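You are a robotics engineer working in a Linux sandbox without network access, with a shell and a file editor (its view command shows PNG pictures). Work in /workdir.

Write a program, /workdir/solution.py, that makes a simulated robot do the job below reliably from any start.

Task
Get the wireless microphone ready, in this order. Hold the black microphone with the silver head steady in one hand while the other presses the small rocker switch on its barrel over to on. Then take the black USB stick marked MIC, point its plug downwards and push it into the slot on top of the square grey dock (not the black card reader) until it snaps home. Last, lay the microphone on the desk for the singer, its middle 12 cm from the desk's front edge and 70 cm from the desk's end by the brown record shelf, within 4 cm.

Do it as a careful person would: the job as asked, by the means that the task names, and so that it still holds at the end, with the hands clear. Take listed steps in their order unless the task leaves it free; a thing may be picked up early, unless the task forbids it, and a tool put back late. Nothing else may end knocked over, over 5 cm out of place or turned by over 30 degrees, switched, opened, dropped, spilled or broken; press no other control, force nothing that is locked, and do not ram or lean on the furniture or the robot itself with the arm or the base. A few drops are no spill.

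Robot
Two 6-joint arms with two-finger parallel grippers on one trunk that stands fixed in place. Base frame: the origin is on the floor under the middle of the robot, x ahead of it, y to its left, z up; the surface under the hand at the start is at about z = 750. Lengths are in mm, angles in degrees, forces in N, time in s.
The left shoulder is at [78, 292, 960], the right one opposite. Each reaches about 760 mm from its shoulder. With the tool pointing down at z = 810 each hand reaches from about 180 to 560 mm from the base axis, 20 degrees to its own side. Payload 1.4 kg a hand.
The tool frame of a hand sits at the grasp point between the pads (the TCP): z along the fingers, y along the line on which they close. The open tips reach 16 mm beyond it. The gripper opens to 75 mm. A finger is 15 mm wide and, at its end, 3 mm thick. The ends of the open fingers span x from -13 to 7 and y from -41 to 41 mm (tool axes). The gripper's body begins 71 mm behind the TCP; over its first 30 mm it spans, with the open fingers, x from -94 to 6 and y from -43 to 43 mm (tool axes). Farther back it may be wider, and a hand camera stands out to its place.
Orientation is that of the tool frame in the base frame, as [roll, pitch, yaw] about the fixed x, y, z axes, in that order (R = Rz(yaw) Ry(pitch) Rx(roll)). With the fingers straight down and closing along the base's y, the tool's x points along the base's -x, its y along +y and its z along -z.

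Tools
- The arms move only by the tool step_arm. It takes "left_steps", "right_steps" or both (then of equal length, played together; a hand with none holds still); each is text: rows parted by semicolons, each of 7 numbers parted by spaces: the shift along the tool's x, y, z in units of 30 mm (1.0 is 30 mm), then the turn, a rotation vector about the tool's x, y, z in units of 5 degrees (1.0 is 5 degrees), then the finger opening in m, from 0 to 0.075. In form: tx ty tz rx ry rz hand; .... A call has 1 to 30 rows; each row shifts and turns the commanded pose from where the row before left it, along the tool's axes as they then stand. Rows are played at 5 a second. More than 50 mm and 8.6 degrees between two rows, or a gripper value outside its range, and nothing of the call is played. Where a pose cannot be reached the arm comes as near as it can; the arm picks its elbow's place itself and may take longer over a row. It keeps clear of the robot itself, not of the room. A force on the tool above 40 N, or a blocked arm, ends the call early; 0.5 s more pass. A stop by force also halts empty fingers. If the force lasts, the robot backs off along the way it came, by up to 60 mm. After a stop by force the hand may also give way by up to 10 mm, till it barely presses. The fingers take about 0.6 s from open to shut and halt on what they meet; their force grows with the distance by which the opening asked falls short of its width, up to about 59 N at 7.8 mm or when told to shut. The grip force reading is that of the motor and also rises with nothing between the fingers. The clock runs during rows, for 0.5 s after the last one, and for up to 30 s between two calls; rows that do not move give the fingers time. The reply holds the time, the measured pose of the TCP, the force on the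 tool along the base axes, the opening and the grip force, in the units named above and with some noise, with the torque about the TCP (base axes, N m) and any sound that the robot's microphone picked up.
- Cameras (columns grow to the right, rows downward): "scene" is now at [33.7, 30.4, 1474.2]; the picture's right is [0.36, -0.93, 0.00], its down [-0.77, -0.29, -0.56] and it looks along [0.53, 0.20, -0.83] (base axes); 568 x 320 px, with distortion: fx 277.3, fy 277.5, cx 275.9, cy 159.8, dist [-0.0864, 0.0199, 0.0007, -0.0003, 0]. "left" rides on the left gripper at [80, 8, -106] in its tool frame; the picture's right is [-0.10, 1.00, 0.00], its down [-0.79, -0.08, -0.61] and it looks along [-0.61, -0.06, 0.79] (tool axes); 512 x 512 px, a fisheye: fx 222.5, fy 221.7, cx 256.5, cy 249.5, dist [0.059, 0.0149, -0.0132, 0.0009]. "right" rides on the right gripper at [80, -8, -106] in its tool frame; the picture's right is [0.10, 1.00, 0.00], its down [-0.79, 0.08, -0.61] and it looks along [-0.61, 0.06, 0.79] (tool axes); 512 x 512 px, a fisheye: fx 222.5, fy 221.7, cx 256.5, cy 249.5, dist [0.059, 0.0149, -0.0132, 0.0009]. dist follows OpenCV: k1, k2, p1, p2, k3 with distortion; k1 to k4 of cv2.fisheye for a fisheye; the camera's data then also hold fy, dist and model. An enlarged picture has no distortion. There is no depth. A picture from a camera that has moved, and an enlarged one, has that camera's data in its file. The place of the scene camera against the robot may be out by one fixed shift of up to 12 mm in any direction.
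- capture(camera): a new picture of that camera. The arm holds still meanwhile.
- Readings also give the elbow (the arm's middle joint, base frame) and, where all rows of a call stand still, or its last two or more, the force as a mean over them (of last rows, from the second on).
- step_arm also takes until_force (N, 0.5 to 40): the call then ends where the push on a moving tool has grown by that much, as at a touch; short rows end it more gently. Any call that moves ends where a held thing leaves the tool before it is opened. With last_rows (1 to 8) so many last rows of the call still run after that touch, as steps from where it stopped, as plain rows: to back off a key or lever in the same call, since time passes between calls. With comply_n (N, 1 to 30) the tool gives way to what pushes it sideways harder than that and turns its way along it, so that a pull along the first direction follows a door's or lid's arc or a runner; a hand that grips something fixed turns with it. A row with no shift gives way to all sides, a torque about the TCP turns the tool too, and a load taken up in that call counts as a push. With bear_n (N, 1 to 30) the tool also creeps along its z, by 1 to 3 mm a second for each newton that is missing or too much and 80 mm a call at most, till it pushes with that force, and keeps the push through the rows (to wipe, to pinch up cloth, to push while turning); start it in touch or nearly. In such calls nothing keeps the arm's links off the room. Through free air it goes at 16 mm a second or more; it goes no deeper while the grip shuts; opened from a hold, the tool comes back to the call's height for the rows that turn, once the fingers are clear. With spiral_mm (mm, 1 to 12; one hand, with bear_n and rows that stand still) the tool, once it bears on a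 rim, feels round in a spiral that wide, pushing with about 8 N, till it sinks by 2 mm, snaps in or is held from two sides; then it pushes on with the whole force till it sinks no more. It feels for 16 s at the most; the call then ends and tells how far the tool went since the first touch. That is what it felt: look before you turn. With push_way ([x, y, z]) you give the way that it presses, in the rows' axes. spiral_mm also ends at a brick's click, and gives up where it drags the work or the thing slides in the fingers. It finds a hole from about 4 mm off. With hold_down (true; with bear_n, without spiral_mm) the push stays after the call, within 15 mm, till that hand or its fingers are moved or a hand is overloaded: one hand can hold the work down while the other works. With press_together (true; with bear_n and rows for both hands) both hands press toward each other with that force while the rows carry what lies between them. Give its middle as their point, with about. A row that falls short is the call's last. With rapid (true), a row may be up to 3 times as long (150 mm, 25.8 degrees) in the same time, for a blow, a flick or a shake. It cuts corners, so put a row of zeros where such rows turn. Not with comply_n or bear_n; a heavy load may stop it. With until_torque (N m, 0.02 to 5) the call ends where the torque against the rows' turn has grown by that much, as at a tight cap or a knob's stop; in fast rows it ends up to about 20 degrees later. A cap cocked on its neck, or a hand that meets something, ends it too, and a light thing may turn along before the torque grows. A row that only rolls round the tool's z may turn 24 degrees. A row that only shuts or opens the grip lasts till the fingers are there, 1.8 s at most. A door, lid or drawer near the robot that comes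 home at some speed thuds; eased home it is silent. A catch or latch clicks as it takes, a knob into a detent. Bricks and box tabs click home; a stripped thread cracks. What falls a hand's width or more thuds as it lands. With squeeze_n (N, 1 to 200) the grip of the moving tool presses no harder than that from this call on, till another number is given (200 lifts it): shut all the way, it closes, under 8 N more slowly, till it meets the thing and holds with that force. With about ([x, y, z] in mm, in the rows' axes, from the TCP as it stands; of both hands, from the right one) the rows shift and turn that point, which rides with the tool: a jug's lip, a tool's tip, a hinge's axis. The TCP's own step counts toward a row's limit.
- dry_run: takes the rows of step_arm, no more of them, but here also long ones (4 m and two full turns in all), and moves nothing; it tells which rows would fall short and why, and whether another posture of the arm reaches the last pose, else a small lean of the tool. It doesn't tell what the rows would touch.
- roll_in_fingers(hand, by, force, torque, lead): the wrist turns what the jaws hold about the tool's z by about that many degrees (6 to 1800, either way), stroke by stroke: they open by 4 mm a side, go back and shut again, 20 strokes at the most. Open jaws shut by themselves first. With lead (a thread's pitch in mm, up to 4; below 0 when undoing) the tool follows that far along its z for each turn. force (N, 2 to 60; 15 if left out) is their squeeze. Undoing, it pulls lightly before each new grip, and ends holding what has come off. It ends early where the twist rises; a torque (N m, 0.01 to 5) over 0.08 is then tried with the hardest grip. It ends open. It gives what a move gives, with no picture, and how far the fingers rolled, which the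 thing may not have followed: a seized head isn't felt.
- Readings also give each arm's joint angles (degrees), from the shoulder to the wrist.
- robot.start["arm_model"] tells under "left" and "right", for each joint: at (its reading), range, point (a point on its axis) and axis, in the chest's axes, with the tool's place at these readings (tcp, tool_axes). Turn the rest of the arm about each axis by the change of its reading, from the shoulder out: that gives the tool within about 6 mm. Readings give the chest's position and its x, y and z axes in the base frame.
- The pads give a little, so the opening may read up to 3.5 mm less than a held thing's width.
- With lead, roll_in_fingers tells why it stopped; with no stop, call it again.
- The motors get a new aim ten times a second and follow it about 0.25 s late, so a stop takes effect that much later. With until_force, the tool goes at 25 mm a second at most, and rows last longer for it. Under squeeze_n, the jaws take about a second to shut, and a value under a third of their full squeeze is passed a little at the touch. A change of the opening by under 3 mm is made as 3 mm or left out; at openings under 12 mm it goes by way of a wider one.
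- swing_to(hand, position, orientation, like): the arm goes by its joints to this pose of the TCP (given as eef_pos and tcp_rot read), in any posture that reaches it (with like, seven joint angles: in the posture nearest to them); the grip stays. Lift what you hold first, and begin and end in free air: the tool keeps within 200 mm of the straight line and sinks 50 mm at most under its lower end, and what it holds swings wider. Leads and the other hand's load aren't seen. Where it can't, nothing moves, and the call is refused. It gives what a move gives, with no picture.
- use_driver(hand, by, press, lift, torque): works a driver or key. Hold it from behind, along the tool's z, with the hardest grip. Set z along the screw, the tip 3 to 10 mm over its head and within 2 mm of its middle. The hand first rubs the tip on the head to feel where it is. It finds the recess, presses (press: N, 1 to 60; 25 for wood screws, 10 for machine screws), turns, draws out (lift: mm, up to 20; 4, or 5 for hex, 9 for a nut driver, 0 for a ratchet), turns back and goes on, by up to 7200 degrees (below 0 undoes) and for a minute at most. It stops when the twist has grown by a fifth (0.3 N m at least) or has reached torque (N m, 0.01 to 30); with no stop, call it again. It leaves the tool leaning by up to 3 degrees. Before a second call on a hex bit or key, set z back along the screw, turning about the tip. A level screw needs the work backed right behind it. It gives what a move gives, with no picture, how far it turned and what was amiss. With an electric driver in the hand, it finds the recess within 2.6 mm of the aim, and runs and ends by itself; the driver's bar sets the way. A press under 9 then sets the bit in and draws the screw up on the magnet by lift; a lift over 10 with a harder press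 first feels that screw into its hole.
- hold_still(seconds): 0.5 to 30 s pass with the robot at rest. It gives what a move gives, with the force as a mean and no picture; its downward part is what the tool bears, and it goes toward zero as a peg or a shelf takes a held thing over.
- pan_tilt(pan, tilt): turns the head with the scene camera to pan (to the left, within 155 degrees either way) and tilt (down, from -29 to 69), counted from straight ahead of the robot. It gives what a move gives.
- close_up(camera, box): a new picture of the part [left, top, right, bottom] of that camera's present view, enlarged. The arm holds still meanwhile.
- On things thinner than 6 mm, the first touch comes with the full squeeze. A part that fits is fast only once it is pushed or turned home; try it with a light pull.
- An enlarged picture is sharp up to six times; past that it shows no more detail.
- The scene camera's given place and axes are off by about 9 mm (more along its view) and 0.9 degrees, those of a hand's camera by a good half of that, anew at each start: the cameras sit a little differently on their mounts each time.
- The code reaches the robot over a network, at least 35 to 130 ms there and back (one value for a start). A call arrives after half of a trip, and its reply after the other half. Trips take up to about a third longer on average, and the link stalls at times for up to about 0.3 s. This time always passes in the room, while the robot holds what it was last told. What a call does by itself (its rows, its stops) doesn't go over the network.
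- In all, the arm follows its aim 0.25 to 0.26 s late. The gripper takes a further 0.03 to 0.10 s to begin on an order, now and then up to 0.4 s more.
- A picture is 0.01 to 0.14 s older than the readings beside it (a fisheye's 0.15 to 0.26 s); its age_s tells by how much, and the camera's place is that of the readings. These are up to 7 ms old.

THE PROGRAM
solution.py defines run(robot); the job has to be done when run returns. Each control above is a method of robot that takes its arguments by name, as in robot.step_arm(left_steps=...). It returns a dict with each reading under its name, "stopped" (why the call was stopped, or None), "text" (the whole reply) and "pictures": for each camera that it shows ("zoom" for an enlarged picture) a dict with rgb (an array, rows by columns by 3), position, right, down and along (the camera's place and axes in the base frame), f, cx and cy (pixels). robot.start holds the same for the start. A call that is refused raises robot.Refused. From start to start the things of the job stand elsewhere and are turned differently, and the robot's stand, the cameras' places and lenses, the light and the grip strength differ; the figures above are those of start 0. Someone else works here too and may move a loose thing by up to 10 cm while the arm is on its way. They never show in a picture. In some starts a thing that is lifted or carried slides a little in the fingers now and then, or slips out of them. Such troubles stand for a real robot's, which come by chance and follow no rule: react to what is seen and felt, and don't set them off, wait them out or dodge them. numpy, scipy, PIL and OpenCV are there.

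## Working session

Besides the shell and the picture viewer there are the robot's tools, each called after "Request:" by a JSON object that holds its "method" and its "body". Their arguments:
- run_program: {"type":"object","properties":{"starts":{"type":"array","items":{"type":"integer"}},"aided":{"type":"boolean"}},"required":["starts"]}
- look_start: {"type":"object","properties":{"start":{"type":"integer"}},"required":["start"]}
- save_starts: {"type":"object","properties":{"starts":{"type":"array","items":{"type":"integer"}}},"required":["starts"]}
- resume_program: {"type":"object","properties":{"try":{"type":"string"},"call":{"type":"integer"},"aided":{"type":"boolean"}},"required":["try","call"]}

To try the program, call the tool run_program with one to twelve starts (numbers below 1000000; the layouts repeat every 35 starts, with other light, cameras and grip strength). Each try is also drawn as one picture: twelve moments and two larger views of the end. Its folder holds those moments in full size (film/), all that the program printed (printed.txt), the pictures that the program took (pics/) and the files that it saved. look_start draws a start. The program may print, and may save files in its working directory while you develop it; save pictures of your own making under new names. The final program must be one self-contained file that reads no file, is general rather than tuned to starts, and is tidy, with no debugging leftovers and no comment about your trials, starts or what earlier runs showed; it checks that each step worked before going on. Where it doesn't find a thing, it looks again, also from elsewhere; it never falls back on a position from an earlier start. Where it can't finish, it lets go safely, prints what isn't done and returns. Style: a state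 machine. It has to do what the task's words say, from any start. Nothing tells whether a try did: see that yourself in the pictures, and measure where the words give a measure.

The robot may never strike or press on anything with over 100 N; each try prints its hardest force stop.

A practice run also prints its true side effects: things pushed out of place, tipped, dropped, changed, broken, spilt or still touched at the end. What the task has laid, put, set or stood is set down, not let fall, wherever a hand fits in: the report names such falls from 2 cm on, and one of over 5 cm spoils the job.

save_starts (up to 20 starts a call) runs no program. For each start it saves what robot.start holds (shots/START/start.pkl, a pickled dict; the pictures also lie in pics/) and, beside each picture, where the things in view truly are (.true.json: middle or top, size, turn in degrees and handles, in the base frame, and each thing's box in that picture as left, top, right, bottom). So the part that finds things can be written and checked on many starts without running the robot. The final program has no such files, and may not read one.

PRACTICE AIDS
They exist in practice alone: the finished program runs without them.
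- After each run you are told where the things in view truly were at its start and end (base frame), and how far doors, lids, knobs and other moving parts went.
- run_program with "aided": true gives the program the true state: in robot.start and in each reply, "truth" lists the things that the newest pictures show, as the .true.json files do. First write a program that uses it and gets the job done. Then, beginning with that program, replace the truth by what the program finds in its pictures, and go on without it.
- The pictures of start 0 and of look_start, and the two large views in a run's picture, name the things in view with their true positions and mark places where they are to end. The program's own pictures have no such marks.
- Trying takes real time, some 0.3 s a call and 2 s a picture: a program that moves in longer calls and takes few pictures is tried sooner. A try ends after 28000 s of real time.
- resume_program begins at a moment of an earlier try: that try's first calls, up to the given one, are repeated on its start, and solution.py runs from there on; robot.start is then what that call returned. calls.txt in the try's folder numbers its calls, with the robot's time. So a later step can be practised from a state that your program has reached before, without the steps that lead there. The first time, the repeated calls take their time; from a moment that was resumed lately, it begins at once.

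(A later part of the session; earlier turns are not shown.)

```bash
cd /workdir; cat src/p1*.py src/p2*.py
```

```text
import cv2
import numpy as np
from scipy.spatial.distance import cdist
from scipy.spatial.transform import Rotation

DESK = 750.0
AHEAD, LEFT, UP = np.eye(3)


# ---------------------------------------------------------------- geometry

def unit(v):
    return v / np.linalg.norm(v, axis=-1, keepdims=True)


def heading(degrees):
    return np.array([np.cos(np.radians(degrees)), np.sin(np.radians(degrees)), 0.0])


def bearing(v):
    return np.degrees(np.arctan2(v[1], v[0]))


def turn(vector):
    return Rotation.from_rotvec(vector, degrees=True).as_matrix()


class Pose:
    """A rigid transform: place p (mm) and axes R (columns)."""

    def __init__(self, p=(0, 0, 0), R=np.eye(3)):
        self.p, self.R = np.array(p, float), np.array(R, float)

    def __matmul__(self, other):
        if isinstance(other, Pose):
            return Pose(self.p + self.R @ other.p, self.R @ other.R)
        return np.asarray(other, float) @ self.R.T + self.p

    def inv(self):
        return Pose(-self.R.T @ self.p, self.R.T)

    def moved(self, shift, by=None):
        """Shifted, and turned about its own origin (base axes; mm, degrees)."""
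        return Pose(self.p + shift, self.R if by is None else turn(by) @ self.R)

    def way_to(self, other):
        """The shift and turn that lead to the other pose."""
        return other.p - self.p, Rotation.from_matrix(other.R @ self.R.T).as_rotvec(degrees=True)

    def gap_to(self, other):
        return tuple(np.linalg.norm(part) for part in self.way_to(other))

    def line_to(self, other, mm=30.0, degrees=6.0):
        """Even steps that end at the other pose."""
        shift, by = self.way_to(other)
        count = int(max(np.linalg.norm(shift) / mm, np.linalg.norm(by) / degrees)) + 1
        return [self.moved(shift * k / count, by * k / count) for k in range(1, count + 1)]


def flat(place, yaw):
    return Pose(place, turn(yaw * UP))


def leaning(way, side, lean, point, place):
    """A tool that points along way, leant toward side (its camera's side), with one of its points at a place."""
    c, s = np.cos(np.radians(lean)), np.sin(np.radians(lean))
    x, z = side * c + way * s, way * c - side * s
    R = np.column_stack([x, np.cross(z, x), z])
    return Pose(place - R @ point, R)


# ---------------------------------------------------------------- the arms' build

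SHOULDERS = {"left": np.array([60.0, 300.0, 960.0]), "right": np.array([60.0, -300.0, 960.0])}
JOINT_LOW, JOINT_HIGH = np.array([-148, -88, 12, -88, -88, -118]), np.array([173, 118, 175, 88, 88, 118])
UPPER_ARM, FOREARM, FOREARM_BEND, WRIST_LINK = 264.0, np.hypot(245, 60), np.arctan2(60, 245), 74.1
STIFFNESS = np.array([80, 80, 80, 10, 10, 10]) * 1000 * np.radians(1) ** 2  # N mm for each square degree
FRICTION = np.array([0.12, 0.75, 0.25, 0.2, 0.2, 0.3])  # degrees that a joint trails before it moves
WRIST = np.array([-44.0, 0.0, -166.3])
LENS = np.array([80.0, 0.0, -106.0])
TIP, FINGER_END, HEEL = np.array([[5.8, 0.0, 16.0], [1.3, 0.0, 16.0], [-5.5, 0.0, 16.0]])


def joints_for(side, tool):
    """Joint angles for a tool pose, or None out of reach."""
    x, z, wrist = tool.R[:, 0], tool.R[:, 2], tool @ WRIST - SHOULDERS[side]
    out = heading(bearing(wrist))
    across = np.array([-out[1], out[0], 0.0])
    pitch = np.arctan2(z[2], z @ out)
    far, high = wrist @ out - 20 - WRIST_LINK * np.cos(pitch), wrist[2] - WRIST_LINK * np.sin(pitch)
    span = np.hypot(far, high)
    if not 60 < span < UPPER_ARM + FOREARM:
        return None
    upper = np.arctan2(high, far) + np.arccos((UPPER_ARM ** 2 + span ** 2 - FOREARM ** 2) / (2 * UPPER_ARM * span))
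    elbow = np.arccos((span ** 2 - UPPER_ARM ** 2 - FOREARM ** 2) / (2 * UPPER_ARM * FOREARM)) + FOREARM_BEND
    bend = (upper - elbow - pitch + np.pi) % (2 * np.pi) - np.pi
    roll = np.arctan2(x @ across, tool.R[:, 1] @ across)
    return np.degrees([np.arctan2(out[1], out[0]), np.pi / 2 - upper, elbow, bend, np.arcsin(z @ across), roll])


def tool_at(side, joints):
    """The tool pose for joint angles."""
    swing, lift, elbow, bend, yaw, roll = joints
    pose = flat(SHOULDERS[side], swing) @ Pose(20 * AHEAD, turn(lift * LEFT))
    pose = pose @ Pose(UPPER_ARM * UP, turn(elbow * LEFT)) @ Pose((-60, 0, 245), turn(bend * LEFT))
    return pose @ Pose(WRIST_LINK * UP, turn(-yaw * AHEAD) @ turn(roll * UP)) @ Pose(-WRIST)


def levers(side, joints, point):
    """How far a point of the tool goes for a degree of each joint."""
    place = tool_at(side, joints) @ point
    return np.array([(tool_at(side, joints + nudge) @ point - place) / 0.01 for nudge in 0.01 * np.eye(6)])


def slack(side, *tools):
    """How many degrees the nearest joint stays from its end in these poses, with 3 mm of spare reach as one degree."""
    least = 90.0
    for tool in tools:
        joints = joints_for(side, tool)
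        if joints is None:
            return -90.0
        spare = (UPPER_ARM + FOREARM) * (1 - np.cos((np.radians(joints[2]) - FOREARM_BEND) / 2))
        least = min(least, (joints - JOINT_LOW).min(), (JOINT_HIGH - joints).min(), spare / 3)
    return least


class Balls:
    """A body as a set of spheres, for clearances."""

    def __init__(self, centres=np.zeros((0, 3)), radii=np.zeros(0)):
        self.centres, self.radii = centres, radii

    @staticmethod
    def along(*chains):
        """From chains (first ball, last ball, count), each ball as x, y, z, radius."""
        rows = np.vstack([np.linspace(first, last, count) for first, last, count in chains])
        return Balls(rows[:, :3], rows[:, 3])

    def at(self, pose):
        return Balls(pose @ self.centres, self.radii)

    def __add__(self, other):
        return Balls(np.vstack([self.centres, other.centres]), np.append(self.radii, other.radii))

    def gap(self, other):
        return (cdist(self.centres, other.centres) - self.radii[:, None] - other.radii).min(initial=999.0)

    def height(self):
        return (self.centres[:, 2] - self.radii).min() - DESK


def hand_body(opening):
    """The gripper with its camera and wrist, without the last 25 mm of the fingers."""
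    chains = [((-44, 0, -105, 42), (-44, 0, -150, 34), 3), ((-44, 0, -180, 52), (-44, 0, -200, 52), 2),
              ((-10, 0, -115, 7), (70, 0, -115, 7), 8), ((88, -8, -116, 18), (88, 8, -116, 18), 2)]
    for sign in (-1, 1):
        near, far = sign * (opening / 2 + 4), sign * (opening / 2 + 13)
        chains += [((-4, near, -10, 5), (-7, far, -66, 14), 6), ((-26, near, -10, 5), (-68, far, -64, 13), 7),
                   ((-7, far, -70, 14), (-82, far, -70, 14), 6), ((-7, sign * 31, -80, 14), (-82, sign * 31, -80, 14), 6)]
    return Balls.along(*chains)


# ---------------------------------------------------------------- fitting shapes to pictures

# How a part stands out from its surround, as (layer of the view, sense).
DARK, LIGHT, EITHER, BLACK, BY_BLACK = (0, 1), (0, -1), (0, 0), (1, 1), (1, 0)


class View:
    """A picture with its camera, whose given place is corrected by a pose."""

    def __init__(self, picture, correction=Pose()):
        self.rgb = picture["rgb"]
        self.eye = correction @ picture["position"]
        self.axes = np.array([picture["right"], picture["down"], picture["along"]], float) @ correction.R.T
        self.focal = np.array([picture["f"], picture.get("fy", picture["f"])])
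        self.centre = np.array([picture["cx"], picture["cy"]])
        self.model, self.dist = picture.get("model"), picture.get("dist")
        self.grey = self.rgb.astype(np.float32).mean(axis=2)
        self.level = cv2.GaussianBlur(np.sqrt(self.grey + 4), (0, 0), 0.8)
        self.layers = self.level, self.unshadowed()

    def unshadowed(self):
        """A layer in which only black things are dark: shadows keep the desk's warm hue."""
        hue = cv2.GaussianBlur(np.log((self.rgb[..., 0] + np.float32(3)) / (self.rgb[..., 2] + np.float32(3))), (0, 0), 1.5)
        dim, lit = np.percentile(self.level, [30, 85])
        desk = np.median(hue[self.level >= lit])
        warm = 2 + 3 * (hue - desk) / np.clip(desk - np.percentile(hue[self.level <= dim], 15), 0.12, 0.3)
        return 1.5 * cv2.GaussianBlur(np.clip(np.maximum(warm, 3 * self.level / lit - 1.9), 0, 1), (0, 0), 0.6)

    def project(self, points):
        q = (np.asarray(points, float) - self.eye) @ self.axes.T
        r = np.maximum(np.hypot(q[..., 0], q[..., 1]), 1e-9)
        if self.model == "fisheye":
            t = np.arctan2(r, q[..., 2])
            bent = t * np.polyval([*self.dist[::-1], 1], t * t)
        else:
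            bent = r / np.maximum(q[..., 2], 1e-3)
            if self.model:
                bent = bent * np.polyval([self.dist[1], self.dist[0], 1], bent * bent)
        return q[..., :2] * (bent / r)[..., None] * self.focal + self.centre

    def ray(self, uv):
        """The line of sight through a pixel of an enlarged picture."""
        return unit(np.append((uv - self.centre) / self.focal, 1.0) @ self.axes)

    def at_height(self, point, height):
        """Where the line of sight through a point meets that height."""
        return self.eye + (point - self.eye) * (height - self.eye[2]) / (point[2] - self.eye[2])

    def sample(self, image, uv):
        uv = np.asarray(uv, np.float32)
        flat = uv.reshape(-1, uv.shape[-2], 2)
        out = cv2.remap(image, flat[..., 0], flat[..., 1], cv2.INTER_LINEAR, borderMode=cv2.BORDER_REPLICATE)
        return out.reshape(uv.shape[:-1] + image.shape[2:])

    def shows(self, uv, margin=2):
        size = np.array(self.grey.shape[::-1])
        return np.all((uv >= margin) & (uv <= size - 1 - margin), axis=-1)

    def pixels_per_mm(self, point):
        return self.focal[0] / max((point - self.eye) @ self.axes[2], 30.0)


def rounded_box(low, high, radius=0.0):
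    """Points whose hull is a box with rounded edges."""
    low, high = np.array(low, float), np.array(high, float)
    a, b = np.meshgrid(np.radians(np.linspace(0, 90, 5)), np.radians(np.linspace(0, 90, 5)))
    octant = np.stack([np.cos(a) * np.cos(b), np.sin(a) * np.cos(b), np.sin(b)], -1).reshape(-1, 3)
    signs = np.array([[x, y, z] for x in (-1, 1) for y in (-1, 1) for z in (-1, 1)])
    reach = (high - low) / 2 - radius + radius * octant
    return np.unique(((low + high) / 2 + signs[:, None] * reach).reshape(-1, 3), axis=0)


def inside(uv, polygon, margin=0.0):
    """Which pixels lie in a convex polygon that has been widened by the margin."""
    side = unit(np.roll(polygon, -1, 0) - polygon)
    gap = uv[:, None] - polygon
    return np.all(gap[..., 0] * side[:, 1] - gap[..., 1] * side[:, 0] < margin, axis=1)


def hull(view, points):
    uv = view.project(points)
    order = cv2.convexHull(uv.astype(np.float32), returnPoints=False)[:, 0]
    return order, uv[order]


def trace(points, uv, spacing):
    """Even samples along a closed line, with their outward normals in the picture."""
    points, uv = np.vstack([points, points[:1]]), np.vstack([uv, uv[:1]])
    step = np.diff(uv, axis=0)
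    length = np.hypot(*step.T) + 1e-9
    run = np.concatenate([[0], np.cumsum(length)])
    at = np.arange(spacing / 2, run[-1], spacing)
    k = np.searchsorted(run, at) - 1
    part = ((at - run[k]) / length[k])[:, None]
    sense = np.sign(np.sum(uv[:-1, 0] * uv[1:, 1] - uv[1:, 0] * uv[:-1, 1]))
    normal = sense * step[k, ::-1] * [1, -1] / length[k, None]
    return points[k] * (1 - part) + points[k + 1] * part, normal


class Shape:
    """Convex solids and printed marks, each with its tone. A solid hides the outlines of those after it and of those with
    its own tone; one without a tone hides all."""

    def __init__(self, solids, marks=()):
        self.solids, self.marks = solids, marks

    def edges(self, view, pose, spacing, covers=()):
        hulls = [hull(view, pose @ points) for points, _ in self.solids]
        found = []
        for i, ((points, tone), (order, uv)) in enumerate(zip(self.solids, hulls)):
            if tone is None:
                continue
            X, normal = trace(points[order], uv, spacing)
            at = view.project(pose @ X)
            free = np.ones(len(X), bool)
            for j, (_, other) in enumerate(hulls):
                if j < i or j > i and self.solids[j][1] in (None, tone):
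                    free &= ~inside(at, other, 1.0)
            found.append((X[free], normal[free], np.tile(tone, (free.sum(), 1))))
        for line, outward, tone in self.marks:
            X, normal = trace(line, view.project(pose @ line), spacing)
            free = np.sum(unit(pose.inv() @ view.eye - X) * outward(X), axis=1) > 0.15
            found.append((X[free], normal[free], np.tile(tone, (free.sum(), 1))))
        X, normal, tone = (np.concatenate(column) for column in zip(*found))
        at = view.project(pose @ X)
        free = np.ones(len(X), bool)
        for cover in covers:
            free &= ~inside(at, hull(view, cover)[1], 4.0)
        return X[free], normal[free], tone[free]


def rises(view, uv, normal, tone, steps, span):
    """How much the picture changes in the expected sense over a span of steps along the samples' normals."""
    across, layer, sense = uv[:, None] + steps[:, None] * normal[:, None], tone[:, :1], tone[:, 1:]
    profile = np.choose(layer, [view.sample(image, across) for image in view.layers])
    change = profile[:, span:] - profile[:, :-span]
    return np.where(sense, change * sense, np.abs(change))


def nearest_edges(view, uv, normal, tone, reach):
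    """For each sample: how far along its normal the best edge lies, and how strong that is."""
    s = np.arange(-reach - 1.5, reach + 1.6, 0.5)
    slope = rises(view, uv, normal, tone, s, 4) / 2
    s, left, mid, right = s[3:-3], slope[:, :-2], slope[:, 1:-1], slope[:, 2:]
    merit = np.sqrt(np.maximum(mid, 0)) * np.exp(-0.5 * (s / reach) ** 2) * ((mid >= left) & (mid > right))
    rows, k = np.arange(len(uv)), merit.argmax(axis=1)
    left, mid, right = left[rows, k], mid[rows, k], right[rows, k]
    fine = 0.25 * (left - right) / np.minimum(left - 2 * mid + right, -1e-6)
    return s[k] + np.clip(fine, -0.5, 0.5), np.where(merit[rows, k] > 0, mid, 0)


def refine(view, shape, pose, guess, spread, covers=(), reaches=(2, 1.4, 1, 0.7, 0.5)):
    """Fits the shape's edges to the picture. spread: how far the guess may be off along and about its axes."""
    prior = np.kron(np.eye(2), guess.R.T) / np.array(spread, float)[:, None]
    for reach in np.maximum(2, np.array(reaches) * view.pixels_per_mm(pose.p)):
        X, normal, tone = shape.edges(view, pose, 4.0, covers)
        uv = view.project(pose @ X)
        X, uv, normal, tone = (column[view.shows(uv)] for column in (X, uv, normal, tone))
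        if len(X) < 12:
            return pose, 0.0
        gap, strength = nearest_edges(view, uv, normal, tone, reach)
        slope = np.column_stack([
            np.sum((view.project(pose.moved(d[:3], d[3:]) @ X) - uv) * normal, axis=1) / 0.01
            for d in 0.01 * np.eye(6)])
        trust = np.clip(strength / 0.4, 0, 1)
        off, step = np.concatenate(guess.way_to(pose)), np.zeros(6)
        for width in (reach, reach / 2, reach / 3, reach / 4):
            weight = trust / (1 + ((gap - slope @ step) / width) ** 2) ** 2 / max(4.0, reach ** 2)
            system = slope.T @ (slope * weight[:, None]) + prior.T @ prior
            step = np.linalg.solve(system, slope.T @ (gap * weight) - prior.T @ prior @ off)
        pose = pose.moved(step[:3], step[3:])
    change = rises(view, view.project(pose @ X), normal, tone, np.array([-reach, reach]), 1)
    return pose, float(np.mean(np.tanh(change / 0.6)))


def search(view, shape, guesses, radius, covers=(), keep=3, grain=1.2):
    """Slides each guess over the picture by up to radius (mm); gives the poses whose edges agree best."""
    density = view.pixels_per_mm(np.mean([guess.p for guess in guesses], axis=0))
    scale = min(1.0, 1 / (grain * density))
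    r = int(radius * density * scale) + 1
    fields = []
    for image in view.layers:
        small = cv2.GaussianBlur(cv2.resize(image, None, fx=scale, fy=scale, interpolation=cv2.INTER_AREA), (0, 0), 1)
        slopes = np.gradient(small)
        fields.append([np.pad(slope / (np.hypot(*slopes) + 0.25), 2 * r) for slope in slopes])
    found = []
    for guess in guesses:
        X, normal, tone = shape.edges(view, guess, 2.5 / scale, covers)
        corners = np.rint((view.project(guess @ X) + 0.5) * scale - 0.5).astype(int) + r
        total = np.zeros((2 * r + 1, 2 * r + 1), np.float32)
        for (u, v), (nu, nv), (layer, sense) in zip(corners, normal.astype(np.float32), tone.tolist()):
            down, right = fields[layer]
            if 0 <= u < right.shape[1] - 2 * r and 0 <= v < right.shape[0] - 2 * r:
                window = np.s_[v:v + 2 * r + 1, u:u + 2 * r + 1]
                agree = nu * right[window] + nv * down[window]
                total += agree * sense if sense else np.abs(agree)
        v, u = np.unravel_index(total.argmax(), total.shape)
        sight = view.ray(view.project(guess.p) + (np.array([u, v]) - r) / scale)
        place = view.eye + sight * np.linalg.norm(guess.p - view.eye)
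        found.append((total.max() / max(len(X), 1), Pose(place, guess.R)))
    return [pose for _, pose in sorted(found, key=lambda item: -item[0])[:keep]]


def locate(view, shape, guess, spread, radius, covers=(), tries=14):
    """The pose near the guess that fits the picture best, and the share of its edges that were found. Each band of
    distances from the camera gets its own try."""
    dice = np.random.default_rng(0)
    best, score = guess, -1.0
    for share in (1.0, 0.4, 0.15):
        centre, reach = best, radius * share
        for band in np.linspace(-reach, reach, tries * max(2, int(reach / 6))).reshape(-1, tries):
            turns = dice.uniform(-1.7, 1.7, (tries, 3)) * spread[3:] * share @ guess.R.T
            guesses = [centre.moved(depth * unit(centre.p - view.eye), by) for depth, by in zip(band, turns)]
            start, = search(view, shape, guesses, reach + 2, covers, keep=1, grain=max(0.7, reach / 40))
            pose, fit = refine(view, shape, start, guess, spread, covers)
            if fit > score:
                best, score = pose, fit
    return best, score


def recognise(view, shape, guesses, spread, radius):
    """The same from many guesses at a thing on the desk, whose height is known."""
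    starts = search(view, shape, guesses, radius)
    fits = [locate(view, shape, Pose(view.at_height(start.p, guesses[0].p[2]), start.R), spread, radius / 3, tries=6)
            for start in starts]
    return max(fits, key=lambda fit: fit[1])
```

```bash
cd /workdir; cat src/p3*.py src/p4*.py
```

```text
# ---------------------------------------------------------------- the things

def lathe(*profile):
    """Points of a round body about the x axis, from (x, radius) pairs."""
    return np.array([(x, *r * heading(a)[:2]) for x, r in profile for a in range(0, 360, 10)])


def printed(corners, height, tone):
    return np.array([(x, y, height) for x, y in corners]), lambda points: UP, tone


def oblong(left, right, low, high):
    return [(left, low), (right, low), (right, high), (left, high)]


def arc(x, half_x, half_y, first, last):
    return [(x + half_x * heading(a)[0], half_y * heading(a)[1]) for a in np.linspace(first, last, 17)]


# The microphone: x runs to its head, z to its switch.
MIC = Shape([(lathe((-97.5, 13), (-96.8, 14.5), (-95, 15.1), (6, 17.1)), BLACK), (lathe((5, 17.1), (45.5, 21.2)), BLACK),
             (lathe((45.5, 22.4), (50, 25.6), (82, 25.6), (99, 16), (102.5, 8)), None)],
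            [(lathe((45.5, 21.2)), lambda points: unit(points * [0, 1, 1]), BY_BLACK)] * 2)
MIC_BODY = Balls.along(((-84, 0, 0, 16), (40, 0, 0, 21), 10), ((62, 0, 0, 26), (74, 0, 0, 26), 2))
SWITCH = np.array([-21.5, 0.0, 19.0])
PRESS_POINT = np.array([-15.5, 0.0, 22.0])


def rocker(angle):
    """The switch as it stands out of the barrel."""
    top = Pose((-21.5, 0, 15.8), turn(angle * LEFT)) @ [(x, y, 5.2) for x, y in oblong(-8, 8, -4.3, 4.3)]
    foot = [(x, y, 16.4) for x, y in oblong(-29.8, -13.2, -4.5, 4.5)]
    return Shape([(np.vstack([top, foot]), EITHER)], [(top, lambda points: UP, EITHER)])


SWITCH_OFF, SWITCH_ON = rocker(-10), rocker(10)

# The stick: x runs to its plug, z out of its label.
LETTER_M = [(5.5, 4.6), (3.7, 4.6), (3.7, -3.1), (1.7, 4.6), (0.2, 4.6), (-1.9, -3.1), (-1.9, 4.6), (-3.6, 4.6),
            (-3.6, -4.6), (-0.9, -4.6), (0.9, 2.1), (2.8, -4.6), (5.5, -4.6)]
LETTER_C = arc(-13, -4.75, 4.85, 32, 328) + arc(-13, -2.6, 3.05, 328, 32)
STICK_CASE, STICK_PLUG = rounded_box([-27, -9.5, -4.5], [15, 9.5, 4.5], 1.5), rounded_box([14, -6, -2.25], [27, 6, 2.25])
STICK = Shape([(STICK_CASE, DARK), (STICK_PLUG, EITHER)],
              [printed(letter, 4.6, LIGHT) for letter in (LETTER_M, oblong(-7.25, -5.35, -4.6, 4.6), LETTER_C)])
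STICK_ON_DARK = Shape([(STICK_CASE, EITHER), (STICK_PLUG, LIGHT)])
STICK_BODY = Balls.along(((-20, 0, 0, 10), (20, 0, 0, 10), 5))

# The dock: its origin is the slot, y runs to its back, away from the words "label to back".
WORDS = [oblong(left, right, -23.1, -19.5) for left, right in ((-19.4, -5.3), (-2.7, 2.8), (5.3, 19.2))]
DOCK = Shape([(rounded_box([-35, -35, -27.5], [35, 35, 0], 5.7), DARK)],
             [printed(oblong(-6.4, 6.4, -2.6, 2.6), 0, DARK)] + [printed(word, 0, LIGHT) for word in WORDS])
SEAMS = [(flat((0, 0, 0), yaw) @ [(35, y, z) for y, z in oblong(-29, 29, -19.8, -18.4)], lambda points, yaw=yaw: heading(yaw), DARK)
         for yaw in (0, 90, 180, 270)]
DOCK_CLOSE = Shape([(DOCK.solids[0][0], EITHER)], DOCK.marks + DOCK.marks[:1] * 3 + SEAMS)
DOCK_LAMP = np.array([20.2, 17.5, 0.0])
DOCK_BODY = Balls.along(*[((-23, y, -13, 14), (23, y, -13, 14), 4) for y in (-23, -8, 8, 23)])


def mic_lying(place, yaw, roll=0.0):
    return flat((place[0], place[1], DESK + 21.5), yaw) @ Pose(R=turn(-4 * LEFT) @ turn(roll * AHEAD))


def stick_lying(place, yaw, roll=0):
    return flat((place[0], place[1], DESK + (9.5 if roll % 180 else 4.5)), yaw) @ Pose(R=turn(roll * AHEAD))


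def roll_of(pose):
    return np.degrees(np.arctan2(pose.R[2, 1], pose.R[2, 2]))


def patch(view, pose, left, right, low, high, height):
    """The colours on an oblong of a thing."""
    x, y = np.meshgrid(np.linspace(left, right, 24), np.linspace(low, high, 8))
    points = np.stack([x, y, np.full_like(x, height)], axis=-1)
    return view.sample(view.rgb, view.project(pose @ points)).reshape(-1, 3).astype(float)


def is_lit(view, lamp):
    """Whether there is a spot within a few millimetres of this place that outshines its surround."""
    size = view.pixels_per_mm(lamp)
    u, v = np.meshgrid(*[np.linspace(-9, 9, 37)] * 2)
    glow = view.sample(cv2.GaussianBlur(view.grey, (0, 0), 0.3 * size), view.project(lamp) + size * np.stack([u, v], axis=-1))
    return glow[np.hypot(u, v) < 5].max() > max(170, 1.7 * np.median(glow))


def find_switch(view, mic, state, rolls):
    """The microphone, slid and rolled by one of these angles to where its switch is seen; and how well that fits."""
    guesses = [mic @ Pose(R=turn(roll * AHEAD)) for roll in rolls]
    guesses = [guess for guess in guesses if guess.R[:, 2] @ unit(view.eye - guess @ SWITCH) > 0]
    fits = [refine(view, state, start, guess, (4, 1, 1, 4, 0.3, 0.3), reaches=(1, 0.7, 0.5))
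            for guess in guesses for start in search(view, state, [guess], 4, grain=0.4)]
    return max(fits, key=lambda fit: fit[1], default=(mic, 0.0))


def find_mic(view, place):
    """Only a black barrel with a lighter head counts."""
    guesses = [mic_lying(view.at_height(place, DESK + 21.5), yaw) for yaw in range(0, 360, 8)]
    mic, score = recognise(view, MIC, guesses, (20, 20, 20, 0.1, 1.5, 4), 70)
    mic = Pose(view.at_height(mic.p, DESK + 21.5), mic.R)
    barrel, head = (np.percentile(patch(view, mic, *span, -8, 8, 0), share) for span, share in (((-90, 30), 80), ((58, 88), 50)))
    return mic, score if barrel < min(0.8 * head, 0.45 * np.percentile(view.grey, 70)) else 0.0


def find_stick(view, place):
    """Only a black stick counts, and only one with the right label unless that faces away."""
    best, score = None, 0.0
    for roll in (0, 180, 90, -90):
        guesses = [stick_lying(place, yaw, roll) for yaw in range(0, 360, 10)]
        stick, fit = recognise(view, STICK, guesses, (20, 20, 15, 1, 1, 5), 18) if abs(roll) != 90 else \
            recognise(view, STICK, guesses, (20, 15, 20, 1, 5, 1), 18)
        top = patch(view, flat(stick.p, bearing(stick.R[:, 0])), -24, 12, -3, 3, guesses[0].p[2] - DESK).max(axis=1)
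        lettered = np.ptp(np.percentile(top, [15, 85])) > 0.2 * np.median(view.grey)
        if np.percentile(top, 15) < 0.42 * np.median(view.grey) and lettered == (roll == 0) and fit > score:
            best, score = stick_lying(view.at_height(stick.p, guesses[0].p[2]), bearing(stick.R[:, 0]), roll), fit
        if score > 0.75:
            break
    return best, score


def find_dock(view, place):
    """Only a box with words beside its slot counts, and not a black one."""
    guesses = [flat(view.at_height(place, DESK + 18) + 11 * UP, yaw) for yaw in range(0, 360, 10)]
    dock, score = recognise(view, DOCK, guesses, (20, 20, 15, 8, 8, 5), 35)
    turned = [dock @ flat((0, 0, 0), yaw) for yaw in (0, 90, 180, 270)]
    dock = max(turned, key=lambda pose: np.ptp(np.percentile(patch(view, pose, -18, 18, -24, -19, 0).sum(axis=1), [20, 90])))
    dock, score = locate(view, DOCK, dock, (20, 20, 15, 8, 8, 5), 4)
    black = np.median(patch(view, dock, -20, 20, 6, 26, 0)) < 0.25 * np.percentile(view.grey, 70)
    height = DESK + 27.5 * dock.R[2, 2] + 33 * np.abs(dock.R[2, :2]).sum()
    return Pose(view.at_height(dock.p, height), dock.R), 0.0 if black else score


# ---------------------------------------------------------------- the desk, from the head's camera

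def disc(mm, cell):
    return cv2.getStructuringElement(cv2.MORPH_ELLIPSE, (int(mm / cell) | 1,) * 2)


class Desk:
    """The desk's top as seen from above: its corner by the shelf, and what is dark on it."""

    CELL = 3.0

    def __init__(self, view, corner=None):
        x, y = np.meshgrid(np.arange(100, 1300, self.CELL), np.arange(-700, 800, self.CELL), indexing="ij")
        self.grid = np.stack([x, y, np.full_like(x, DESK)], axis=-1)
        uv = view.project(self.grid)
        shown = view.shows(uv)
        self.corner = corner or self.find_corner(np.log(view.sample(view.grey, uv) + 25), shown)
        light = view.sample(view.rgb, uv).max(axis=2).astype(np.float32)
        bare = cv2.blur(cv2.morphologyEx(light, cv2.MORPH_CLOSE, np.ones((41, 41))), (9, 9))
        self.on_top = shown & (self.margin(self.grid) > 4)
        self.darkness = np.clip(1 - light / np.maximum(bare, 1), 0, 1) * self.on_top
        self.black = (light < 0.33 * np.percentile(light[self.on_top], 70)) & self.on_top

    def find_corner(self, level, shown):
        """The corner's frame: x runs along the front edge away from the shelf's end, y into the desk."""
        slope = np.stack(np.gradient(cv2.GaussianBlur(level, (0, 0), 1.2)), axis=-1)
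        strong = shown & (np.hypot(slope[..., 0], slope[..., 1]) > 0.02)
        places, slope = self.grid[strong][:, :2], slope[strong]

        def brightest_step(angles, chosen):
            lines = []
            for angle in angles:
                normal = heading(angle)[:2]
                rise = slope[chosen] @ normal
                rise = np.clip(rise, 0, 0.2) * (rise > 0.95 * np.hypot(*slope[chosen].T))
                votes = np.convolve(np.bincount((places[chosen] @ normal + 2000).astype(int), rise, 4000), np.hanning(11), "same")
                lines.append((votes.max(), angle, votes.argmax() - 1999.5))
            return max(lines)[1:]

        inward, front = brightest_step(np.arange(-80, 10, 0.5), np.hypot(*places.T) < 1000)
        depth = places @ heading(inward)[:2] - front
        along, end = brightest_step(np.arange(-3, 3.1, 0.5) + inward - 90, (depth > 10) & (depth < 350))
        corner = np.linalg.solve([heading(inward)[:2], heading(along)[:2]], [front, end])
        return flat((*corner, DESK), inward - 90)

    def margin(self, points):
        """How far points lie inside the front edge and the end."""
        return (self.corner.inv() @ points)[..., :2].min(axis=-1)

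    def spots(self, length, width, count, grey=False):
        """The places within reach that look most like a black or grey oblong of that size."""
        near = np.s_[:250, 60:410]
        grid, likeness = self.grid[near], self.darkness[near]
        if grey:
            likeness = np.exp(-((likeness - 0.6) / 0.13) ** 2)
        u, v = np.mgrid[-36:37, -36:37] * self.CELL
        merit = np.zeros_like(likeness)
        for c, s, _ in map(heading, range(0, 180, 12)):
            beyond = np.maximum(np.abs(u * c + v * s) - length / 2, np.abs(v * c - u * s) - width / 2)
            body, ring = beyond < 0, (beyond > 4) & (beyond < 16)
            merit = np.maximum(merit, cv2.filter2D(likeness, -1, np.float32(body / body.sum() - 0.7 * ring / ring.sum())))
        merit *= self.on_top[near]
        for _ in range(count):
            place = grid.reshape(-1, 3)[merit.argmax()]
            yield place
            merit[np.linalg.norm(grid - place, axis=-1) < length * 0.6] = 0

    def clutter(self, known):
        """Black things other than the known ones, as balls; wide ones count as taller."""
        found = Balls()
        for width, radius, stride in ((24, 13, 4), (130, 38, 10)):
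            core = cv2.erode(cv2.morphologyEx(self.black.astype(np.uint8), cv2.MORPH_OPEN, disc(width, self.CELL)),
                             disc(1.5 * radius, self.CELL))
            centres = self.grid[::stride, ::stride][core[::stride, ::stride] > 0] + radius * UP
            centres = centres[(cdist(centres, known.centres) - known.radii).min(axis=1) > 16]
            found += Balls(centres, np.full(len(centres), radius))
        return found


# ---------------------------------------------------------------- moving and looking

class Setback(Exception):
    """A step did not work out."""


class Thing:
    """Something of the job. Its place is where it lies, or where it lay before a hand took it."""

    def __init__(self, name, shape, body=None, place=None):
        self.name, self.shape, self.body, self.place = name, shape, body, place
        self.holder = None

    @property
    def landmarks(self):
        """The points that a picture of it should take in: those of its fitted parts that no fingers hide."""
        points = np.vstack([points for points, tone in self.shape.solids if tone])
        return np.maximum(points, -45) if self.holder else points

    @property
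    def pose(self):
        return self.holder.pose @ self.holder.hold if self.holder else self.place

    def balls(self):
        return self.body.at(self.pose) if self.pose else Balls()


class Link:
    """The robot, with its newest readings."""

    def __init__(self, robot):
        self.robot, self.readings, self.sounds = robot, robot.start, ""

    def call(self, control, **arguments):
        try:
            reply = getattr(self.robot, control)(**arguments)
        except self.robot.Refused as refusal:
            raise Setback(f"{control} was refused: {refusal}") from refusal
        if "left_eef_pos" in reply:
            self.readings = reply
        self.sounds += " ".join(line for line in reply["text"].splitlines() if line.startswith("heard"))
        return reply

    def play(self, moves, **options):
        """Leads each of these arms through its aims, all at the same time."""
        rows = {arm: arm.rows(aims) for arm, aims in moves.items()}
        count = max(map(len, rows.values()))
        rows = {arm.side + "_steps": own + arm.rows([arm.aim] * (count - len(own))) for arm, own in rows.items()}
        for first in range(0, count, 30):
            reply = self.call("step_arm", **{key: ";".join(own[first:first + 30]) for key, own in rows.items()}, **options)
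            if reply["stopped"] or "as far as the arm can" in reply["text"]:
                for arm in moves:
                    arm.aim = arm.reading
                raise Setback(f"a move fell short: {reply['stopped'] or 'out of reach'}")

    def enlarge(self, camera, whole, points, margin):
        """An enlarged picture of points, with a margin (mm); whole is that camera's full view."""
        uv = whole.project((points[:, None] + margin * np.vstack([np.eye(3), -np.eye(3)])).reshape(-1, 3))
        size = np.array(whole.grey.shape[::-1])
        half = np.clip(np.ptp(uv, axis=0) / 2, size / 12, size / 3)
        middle = np.clip((uv.min(axis=0) + uv.max(axis=0)) / 2, half, size - half)
        box = [int(edge) for edge in (*(middle - half), *(middle + half))]
        return self.call("close_up", camera=camera, box=box)["pictures"]["zoom"]


FINGER_POINT = np.array([(x, y, z) for z, ends, thickness in ((16, (5.8, -5.5), 2.1), (-9.9, (6.2, -27.3), 6.3))
                         for x in ends for y in (-0.4, thickness)])
FINGER_ROOT = np.vstack([FINGER_POINT[4:] + 0.7 * UP, [(x, y, -68) for x in (8, -88) for y in (0, 30)]])
FINGER = np.vstack([FINGER_POINT, FINGER_ROOT])


def pair(corners, opening):
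    """A part of a finger, on both fingers."""
    return [(corners + [0, opening / 2, 0]) * [1, sign, 1] for sign in (-1, 1)]


class Arm:
    """One arm. Its readings are off by a shift and a turn, which each sight of a known thing measures anew."""

    def __init__(self, link, side):
        self.link, self.side = link, side
        self.view = View(link.readings["pictures"][side], self.reading.inv())
        self.shift, self.turn = np.zeros(3), np.zeros(3)
        self.lens_shift = None
        self.aim, self.asked_opening = self.reading, 75.0
        self.way, self.lead = np.zeros(6), np.zeros(6)
        self.thing = self.hold = self.grip = None

    @property
    def reading(self):
        angles = Rotation.from_euler("xyz", self.link.readings[self.side + "_tcp_rot"], degrees=True)
        return Pose(self.link.readings[self.side + "_eef_pos"], angles.as_matrix())

    @property
    def pose(self):
        return self.reading.moved(self.shift, self.turn)

    @property
    def opening(self):
        return self.link.readings[self.side + "_opening"]

    @property
    def loaded(self):
        return self.thing is not None and self.thing.shape is MIC

    def joints(self, pose=None):
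        """The joint angles as they read now, or as they will read in a pose."""
        joints = joints_for(self.side, self.reading if pose is None else pose.moved(-self.shift, -self.turn))
        if joints is None:
            raise Setback(f"the {self.side} arm cannot reach that far")
        return joints

    def pose_at(self, joints):
        return tool_at(self.side, joints).moved(self.shift, self.turn)

    def balls(self):
        return hand_body(self.opening).at(self.pose)

    def take(self, thing):
        """The pads have centred the thing and squared it to them. The grip stays as taken, the hold as last seen."""
        hold = self.pose.inv() @ thing.pose
        axis, kept = (hold.R[:, 0], AHEAD + UP) if thing.shape is MIC else (hold.R[:, np.abs(hold.R[1]).argmax()], LEFT)
        self.hold = self.grip = hold.moved(-hold.p * LEFT, np.degrees(np.cross(axis, unit(axis * kept))))
        self.thing, thing.holder = thing, self

    def release(self, opening):
        if self.thing and self.thing.holder is self:
            self.thing.holder = None
        self.thing = None
        self.fingers(opening)

    def forget_bearings(self):
        self.shift, self.turn = np.zeros(3), np.zeros(3)

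    def rows(self, aims):
        """The rows that lead through these aims."""
        rows = []
        for goal in aims:
            for aim in self.aim.line_to(goal, 48, 8.3):
                shift, by = self.aim.way_to(aim)
                numbers = (*(shift @ self.aim.R / 30), *(by @ self.aim.R / 5), self.asked_opening / 1000)
                rows.append(" ".join(f"{number:.5f}" for number in numbers))
                self.aim = aim
        return rows

    def send(self, aims, **options):
        self.link.play({self: aims}, **options)

    def push(self, point, force):
        """By how much the soft joints' aims must lead to press with a force at a point of the tool."""
        return levers(self.side, self.joints(), point) @ force / STIFFNESS

    def follow(self, route, pushes=None):
        """Goes through joint angles, one set a row. Each joint's aim leads by its friction, by what it has lacked and by
        its share of a push."""
        aims, last = [], self.joints()
        for joints, push in zip(route, pushes or [0] * len(route)):
            moving = np.abs(joints - last) > FRICTION / 4
            self.way, last = np.where(moving, np.sign(joints - last), self.way), np.where(moving, joints, last)
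            aim = joints + FRICTION * self.way + self.lead + push
            aims.append(tool_at(self.side, np.clip(aim, JOINT_LOW - 8 * np.eye(6)[2], JOINT_HIGH)))
        self.send(aims + aims[-1:] * (1 if pushes else 2))

    def learn(self, joints):
        """Adds to the lead of the joints that have stopped short of these angles."""
        miss = joints - self.joints()
        most = np.array([0.5, 2, 2, 6, 6, 3]) * (1 if self.loaded else 0.4)
        self.lead = np.clip(self.lead + 0.7 * np.clip(miss, -2, 2) * (miss * self.way > 0), -most, most)

    def move(self, goal, step=15.0, within=4.0, tries=4):
        """In a straight line, with corrections till the fingertips are that near their place."""
        for attempt in range(tries):
            if attempt:
                self.learn(self.joints(goal))
            self.follow([self.joints(pose) for pose in self.pose.line_to(goal, step)])
            miss = np.linalg.norm(self.pose @ TIP - goal @ TIP)
            if miss < within:
                break
        if miss > 35:
            raise Setback(f"the {self.side} hand does not get where it is sent")

    def relax(self):
        """Puts each joint's aim in the middle of its friction."""
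        self.way[:] = 0
        self.follow([self.joints()])

    def nudge(self, point, shift):
        """Moves a point of the tool a little with the light joints. The aim is only shifted, as turns come in coarse
        steps; the shoulder's share of that is lost in its friction."""
        joints, light = self.joints(), [0, 2, 3]
        change = np.zeros(6)
        change[light] = np.linalg.solve(levers(self.side, joints, point)[light].T, shift)
        way = np.where(np.abs(change) > FRICTION / 8, np.sign(change), self.way)
        change += 0.8 * FRICTION * (way - self.way)
        change[1], self.way = -change[2] - change[3], way
        self.send([self.aim.moved(change @ levers(self.side, joints, WRIST))] * 2)

    def trim(self, point, place, within, tries=8):
        """Brings a point of the tool the last millimetres to its place."""
        for _ in range(tries):
            miss = place - self.pose @ point
            if np.linalg.norm(miss * [1, 1, 0.4]) < within:
                break
            self.nudge(point, 0.8 * miss)

    def touch_down(self, goal):
        """Comes to a pose at the desk by way of a light touch, which tells the true height."""
        self.follow([self.joints(goal.moved(height * UP)) for height in range(12, -12, -3)])
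        self.relax()
        height = (self.pose @ [TIP, HEEL])[:, 2].min() - DESK
        if height > 22:
            raise Setback(f"the {self.side} hand has met something above the desk")
        self.shift[2] -= height
        self.trim(TIP, goal @ TIP, 1.2, tries=4)

    def travel(self, goal, obstacles):
        """By the joints, in an arch as high as the obstacles ask."""
        first, last = self.joints(), self.joints(goal)
        self.lead *= self.loaded
        body = hand_body(self.opening) + Balls(TIP[None], np.array([8.0]))
        if self.thing:
            body += self.thing.body.at(self.hold)

        def room(pose):
            return min(body.at(pose).gap(obstacles), body.at(pose).height())

        routes, wanted = [], min(40, room(self.pose) - 3, room(goal) - 3)
        count = 4 + int(max(np.abs(last - first).max() / 6, self.pose.gap_to(goal)[0] / (16 if self.thing else 30)))
        for arch in (0, 3, 6, 10, 15, 22):
            route = [first + (last - first) * s - np.eye(6)[1] * arch * min(1, 4 * s, 4 - 4 * s)
                     for s in np.linspace(0, 1, count + 1)[1:]]
            routes.append((min(room(self.pose_at(joints)) for joints in route), -arch, route))
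            if routes[-1][0] >= wanted:
                break
        self.follow(max(routes)[2])
        if self.pose.gap_to(goal)[0] > 6:
            self.move(goal)

    def fingers(self, opening, **options):
        self.asked_opening = opening
        self.send([self.aim] * 5, **options)

    def look(self, points, margin):
        """An enlarged picture of the points, from the hand as it is believed to stand."""
        picture = self.link.enlarge(self.side, self.view, self.pose.inv() @ points, margin)
        return View(picture, self.pose @ Pose(np.zeros(3) if self.lens_shift is None else self.lens_shift) @ self.reading.inv())

    def covers(self):
        """What the fingers and the thing in them hide."""
        held = [self.thing.pose @ points for points, _ in self.thing.shape.solids] if self.thing else []
        return [self.pose @ points for points in pair(FINGER, self.opening)] + held

    def fingertips(self):
        """The fingers' points, as a thing to look at."""
        parts = (FINGER_POINT, DARK), (FINGER_ROOT, None)
        shape = Shape([(points, tone) for part, tone in parts for points in pair(part, self.opening)])
        return Thing(self.side + " fingers", shape, place=self.pose)

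    def gauge_camera(self):
        """Finds where the camera sits against the open fingers, which must have the bright desk behind them."""
        self.lens_shift = TIP - self.pose.inv() @ (self.observe(self.fingertips(), 12, 0.4) @ TIP)

    def adopt(self, seen, believed):
        """Puts the difference between a thing as seen and as believed down to the arm's readings."""
        self.shift, self.turn = self.reading.way_to(believed @ seen.inv() @ self.pose)

    def observe(self, thing, doubt, twist, covers=()):
        """Where a thing is seen that is within doubt (mm) and about twist (degrees) of where it is believed to be."""
        self.link.call("hold_still", seconds=0.5)
        shape, holder = DOCK_CLOSE if thing.shape is DOCK and doubt < 30 else thing.shape, thing.holder
        if holder and holder is not self:
            fingers = [(holder.hold.inv() @ points, None) for points in pair(FINGER, holder.opening)]
            shape = Shape(shape.solids + fingers, shape.marks)
        view = self.look(thing.pose @ thing.landmarks, 12 + doubt)
        twists = twist * np.array([0.05 if thing.shape is MIC else 1, 1, 1])
        seen, score = locate(view, shape, thing.pose, (*[doubt / 3] * 3, *twists), doubt, covers)
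        if score < 0.65 and doubt < 30:
            farther, fit = locate(view, shape, thing.pose, (*[doubt / 3 + 4] * 3, *(2 * twists)), doubt + 12, covers)
            seen, score = (farther, fit) if fit > score + 0.15 else (seen, score)
        if score < (0.55 if doubt > 30 else 0.35):
            raise Setback(f"the {self.side} hand does not see the {thing.name} where it should be")
        return seen

    def sight(self, thing, doubt, twist):
        """Takes the arm's bearings from a thing."""
        self.adopt(self.observe(thing, doubt, twist, self.covers()), thing.pose)

    def guide(self, other, doubt):
        """Gives the other arm its bearings against the stick in this hand. This camera has the desk behind the other's
        fingers; the other camera, which has this dark hand behind the stick, then finds the stick near that line."""
        other.shift, other.turn = other.reading.way_to(self.observe(other.fingertips(), doubt, doubt / 12, self.covers()))
        stick, line = self.thing.pose, unit(other.pose @ TIP - self.pose @ LENS)
        view = other.look(stick @ self.thing.landmarks, 22)
        guesses = [stick.moved(depth * line) for depth in range(-20, 21, 2)]
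        fits = [refine(view, STICK_ON_DARK, guess, guess, [2] * 6, other.covers()) for guess in guesses]
        seen, _ = max(fits, key=lambda fit: fit[1])
        seen, score = refine(view, STICK_ON_DARK, seen, seen, [4] * 6, other.covers())
        peek(view, STICK_ON_DARK, seen, score, stick)
        if score > 0.7:
            other.adopt(seen, stick)

    def gauge_hold(self, doubt):
        """Finds how the thing sits in the fingers, between which it can slide and pivot."""
        twist = 0.4 + 0.7 * doubt * np.abs(self.hold.R[1])
        self.hold = self.pose.inv() @ self.observe(self.thing, doubt, twist, self.covers()[:2])
```

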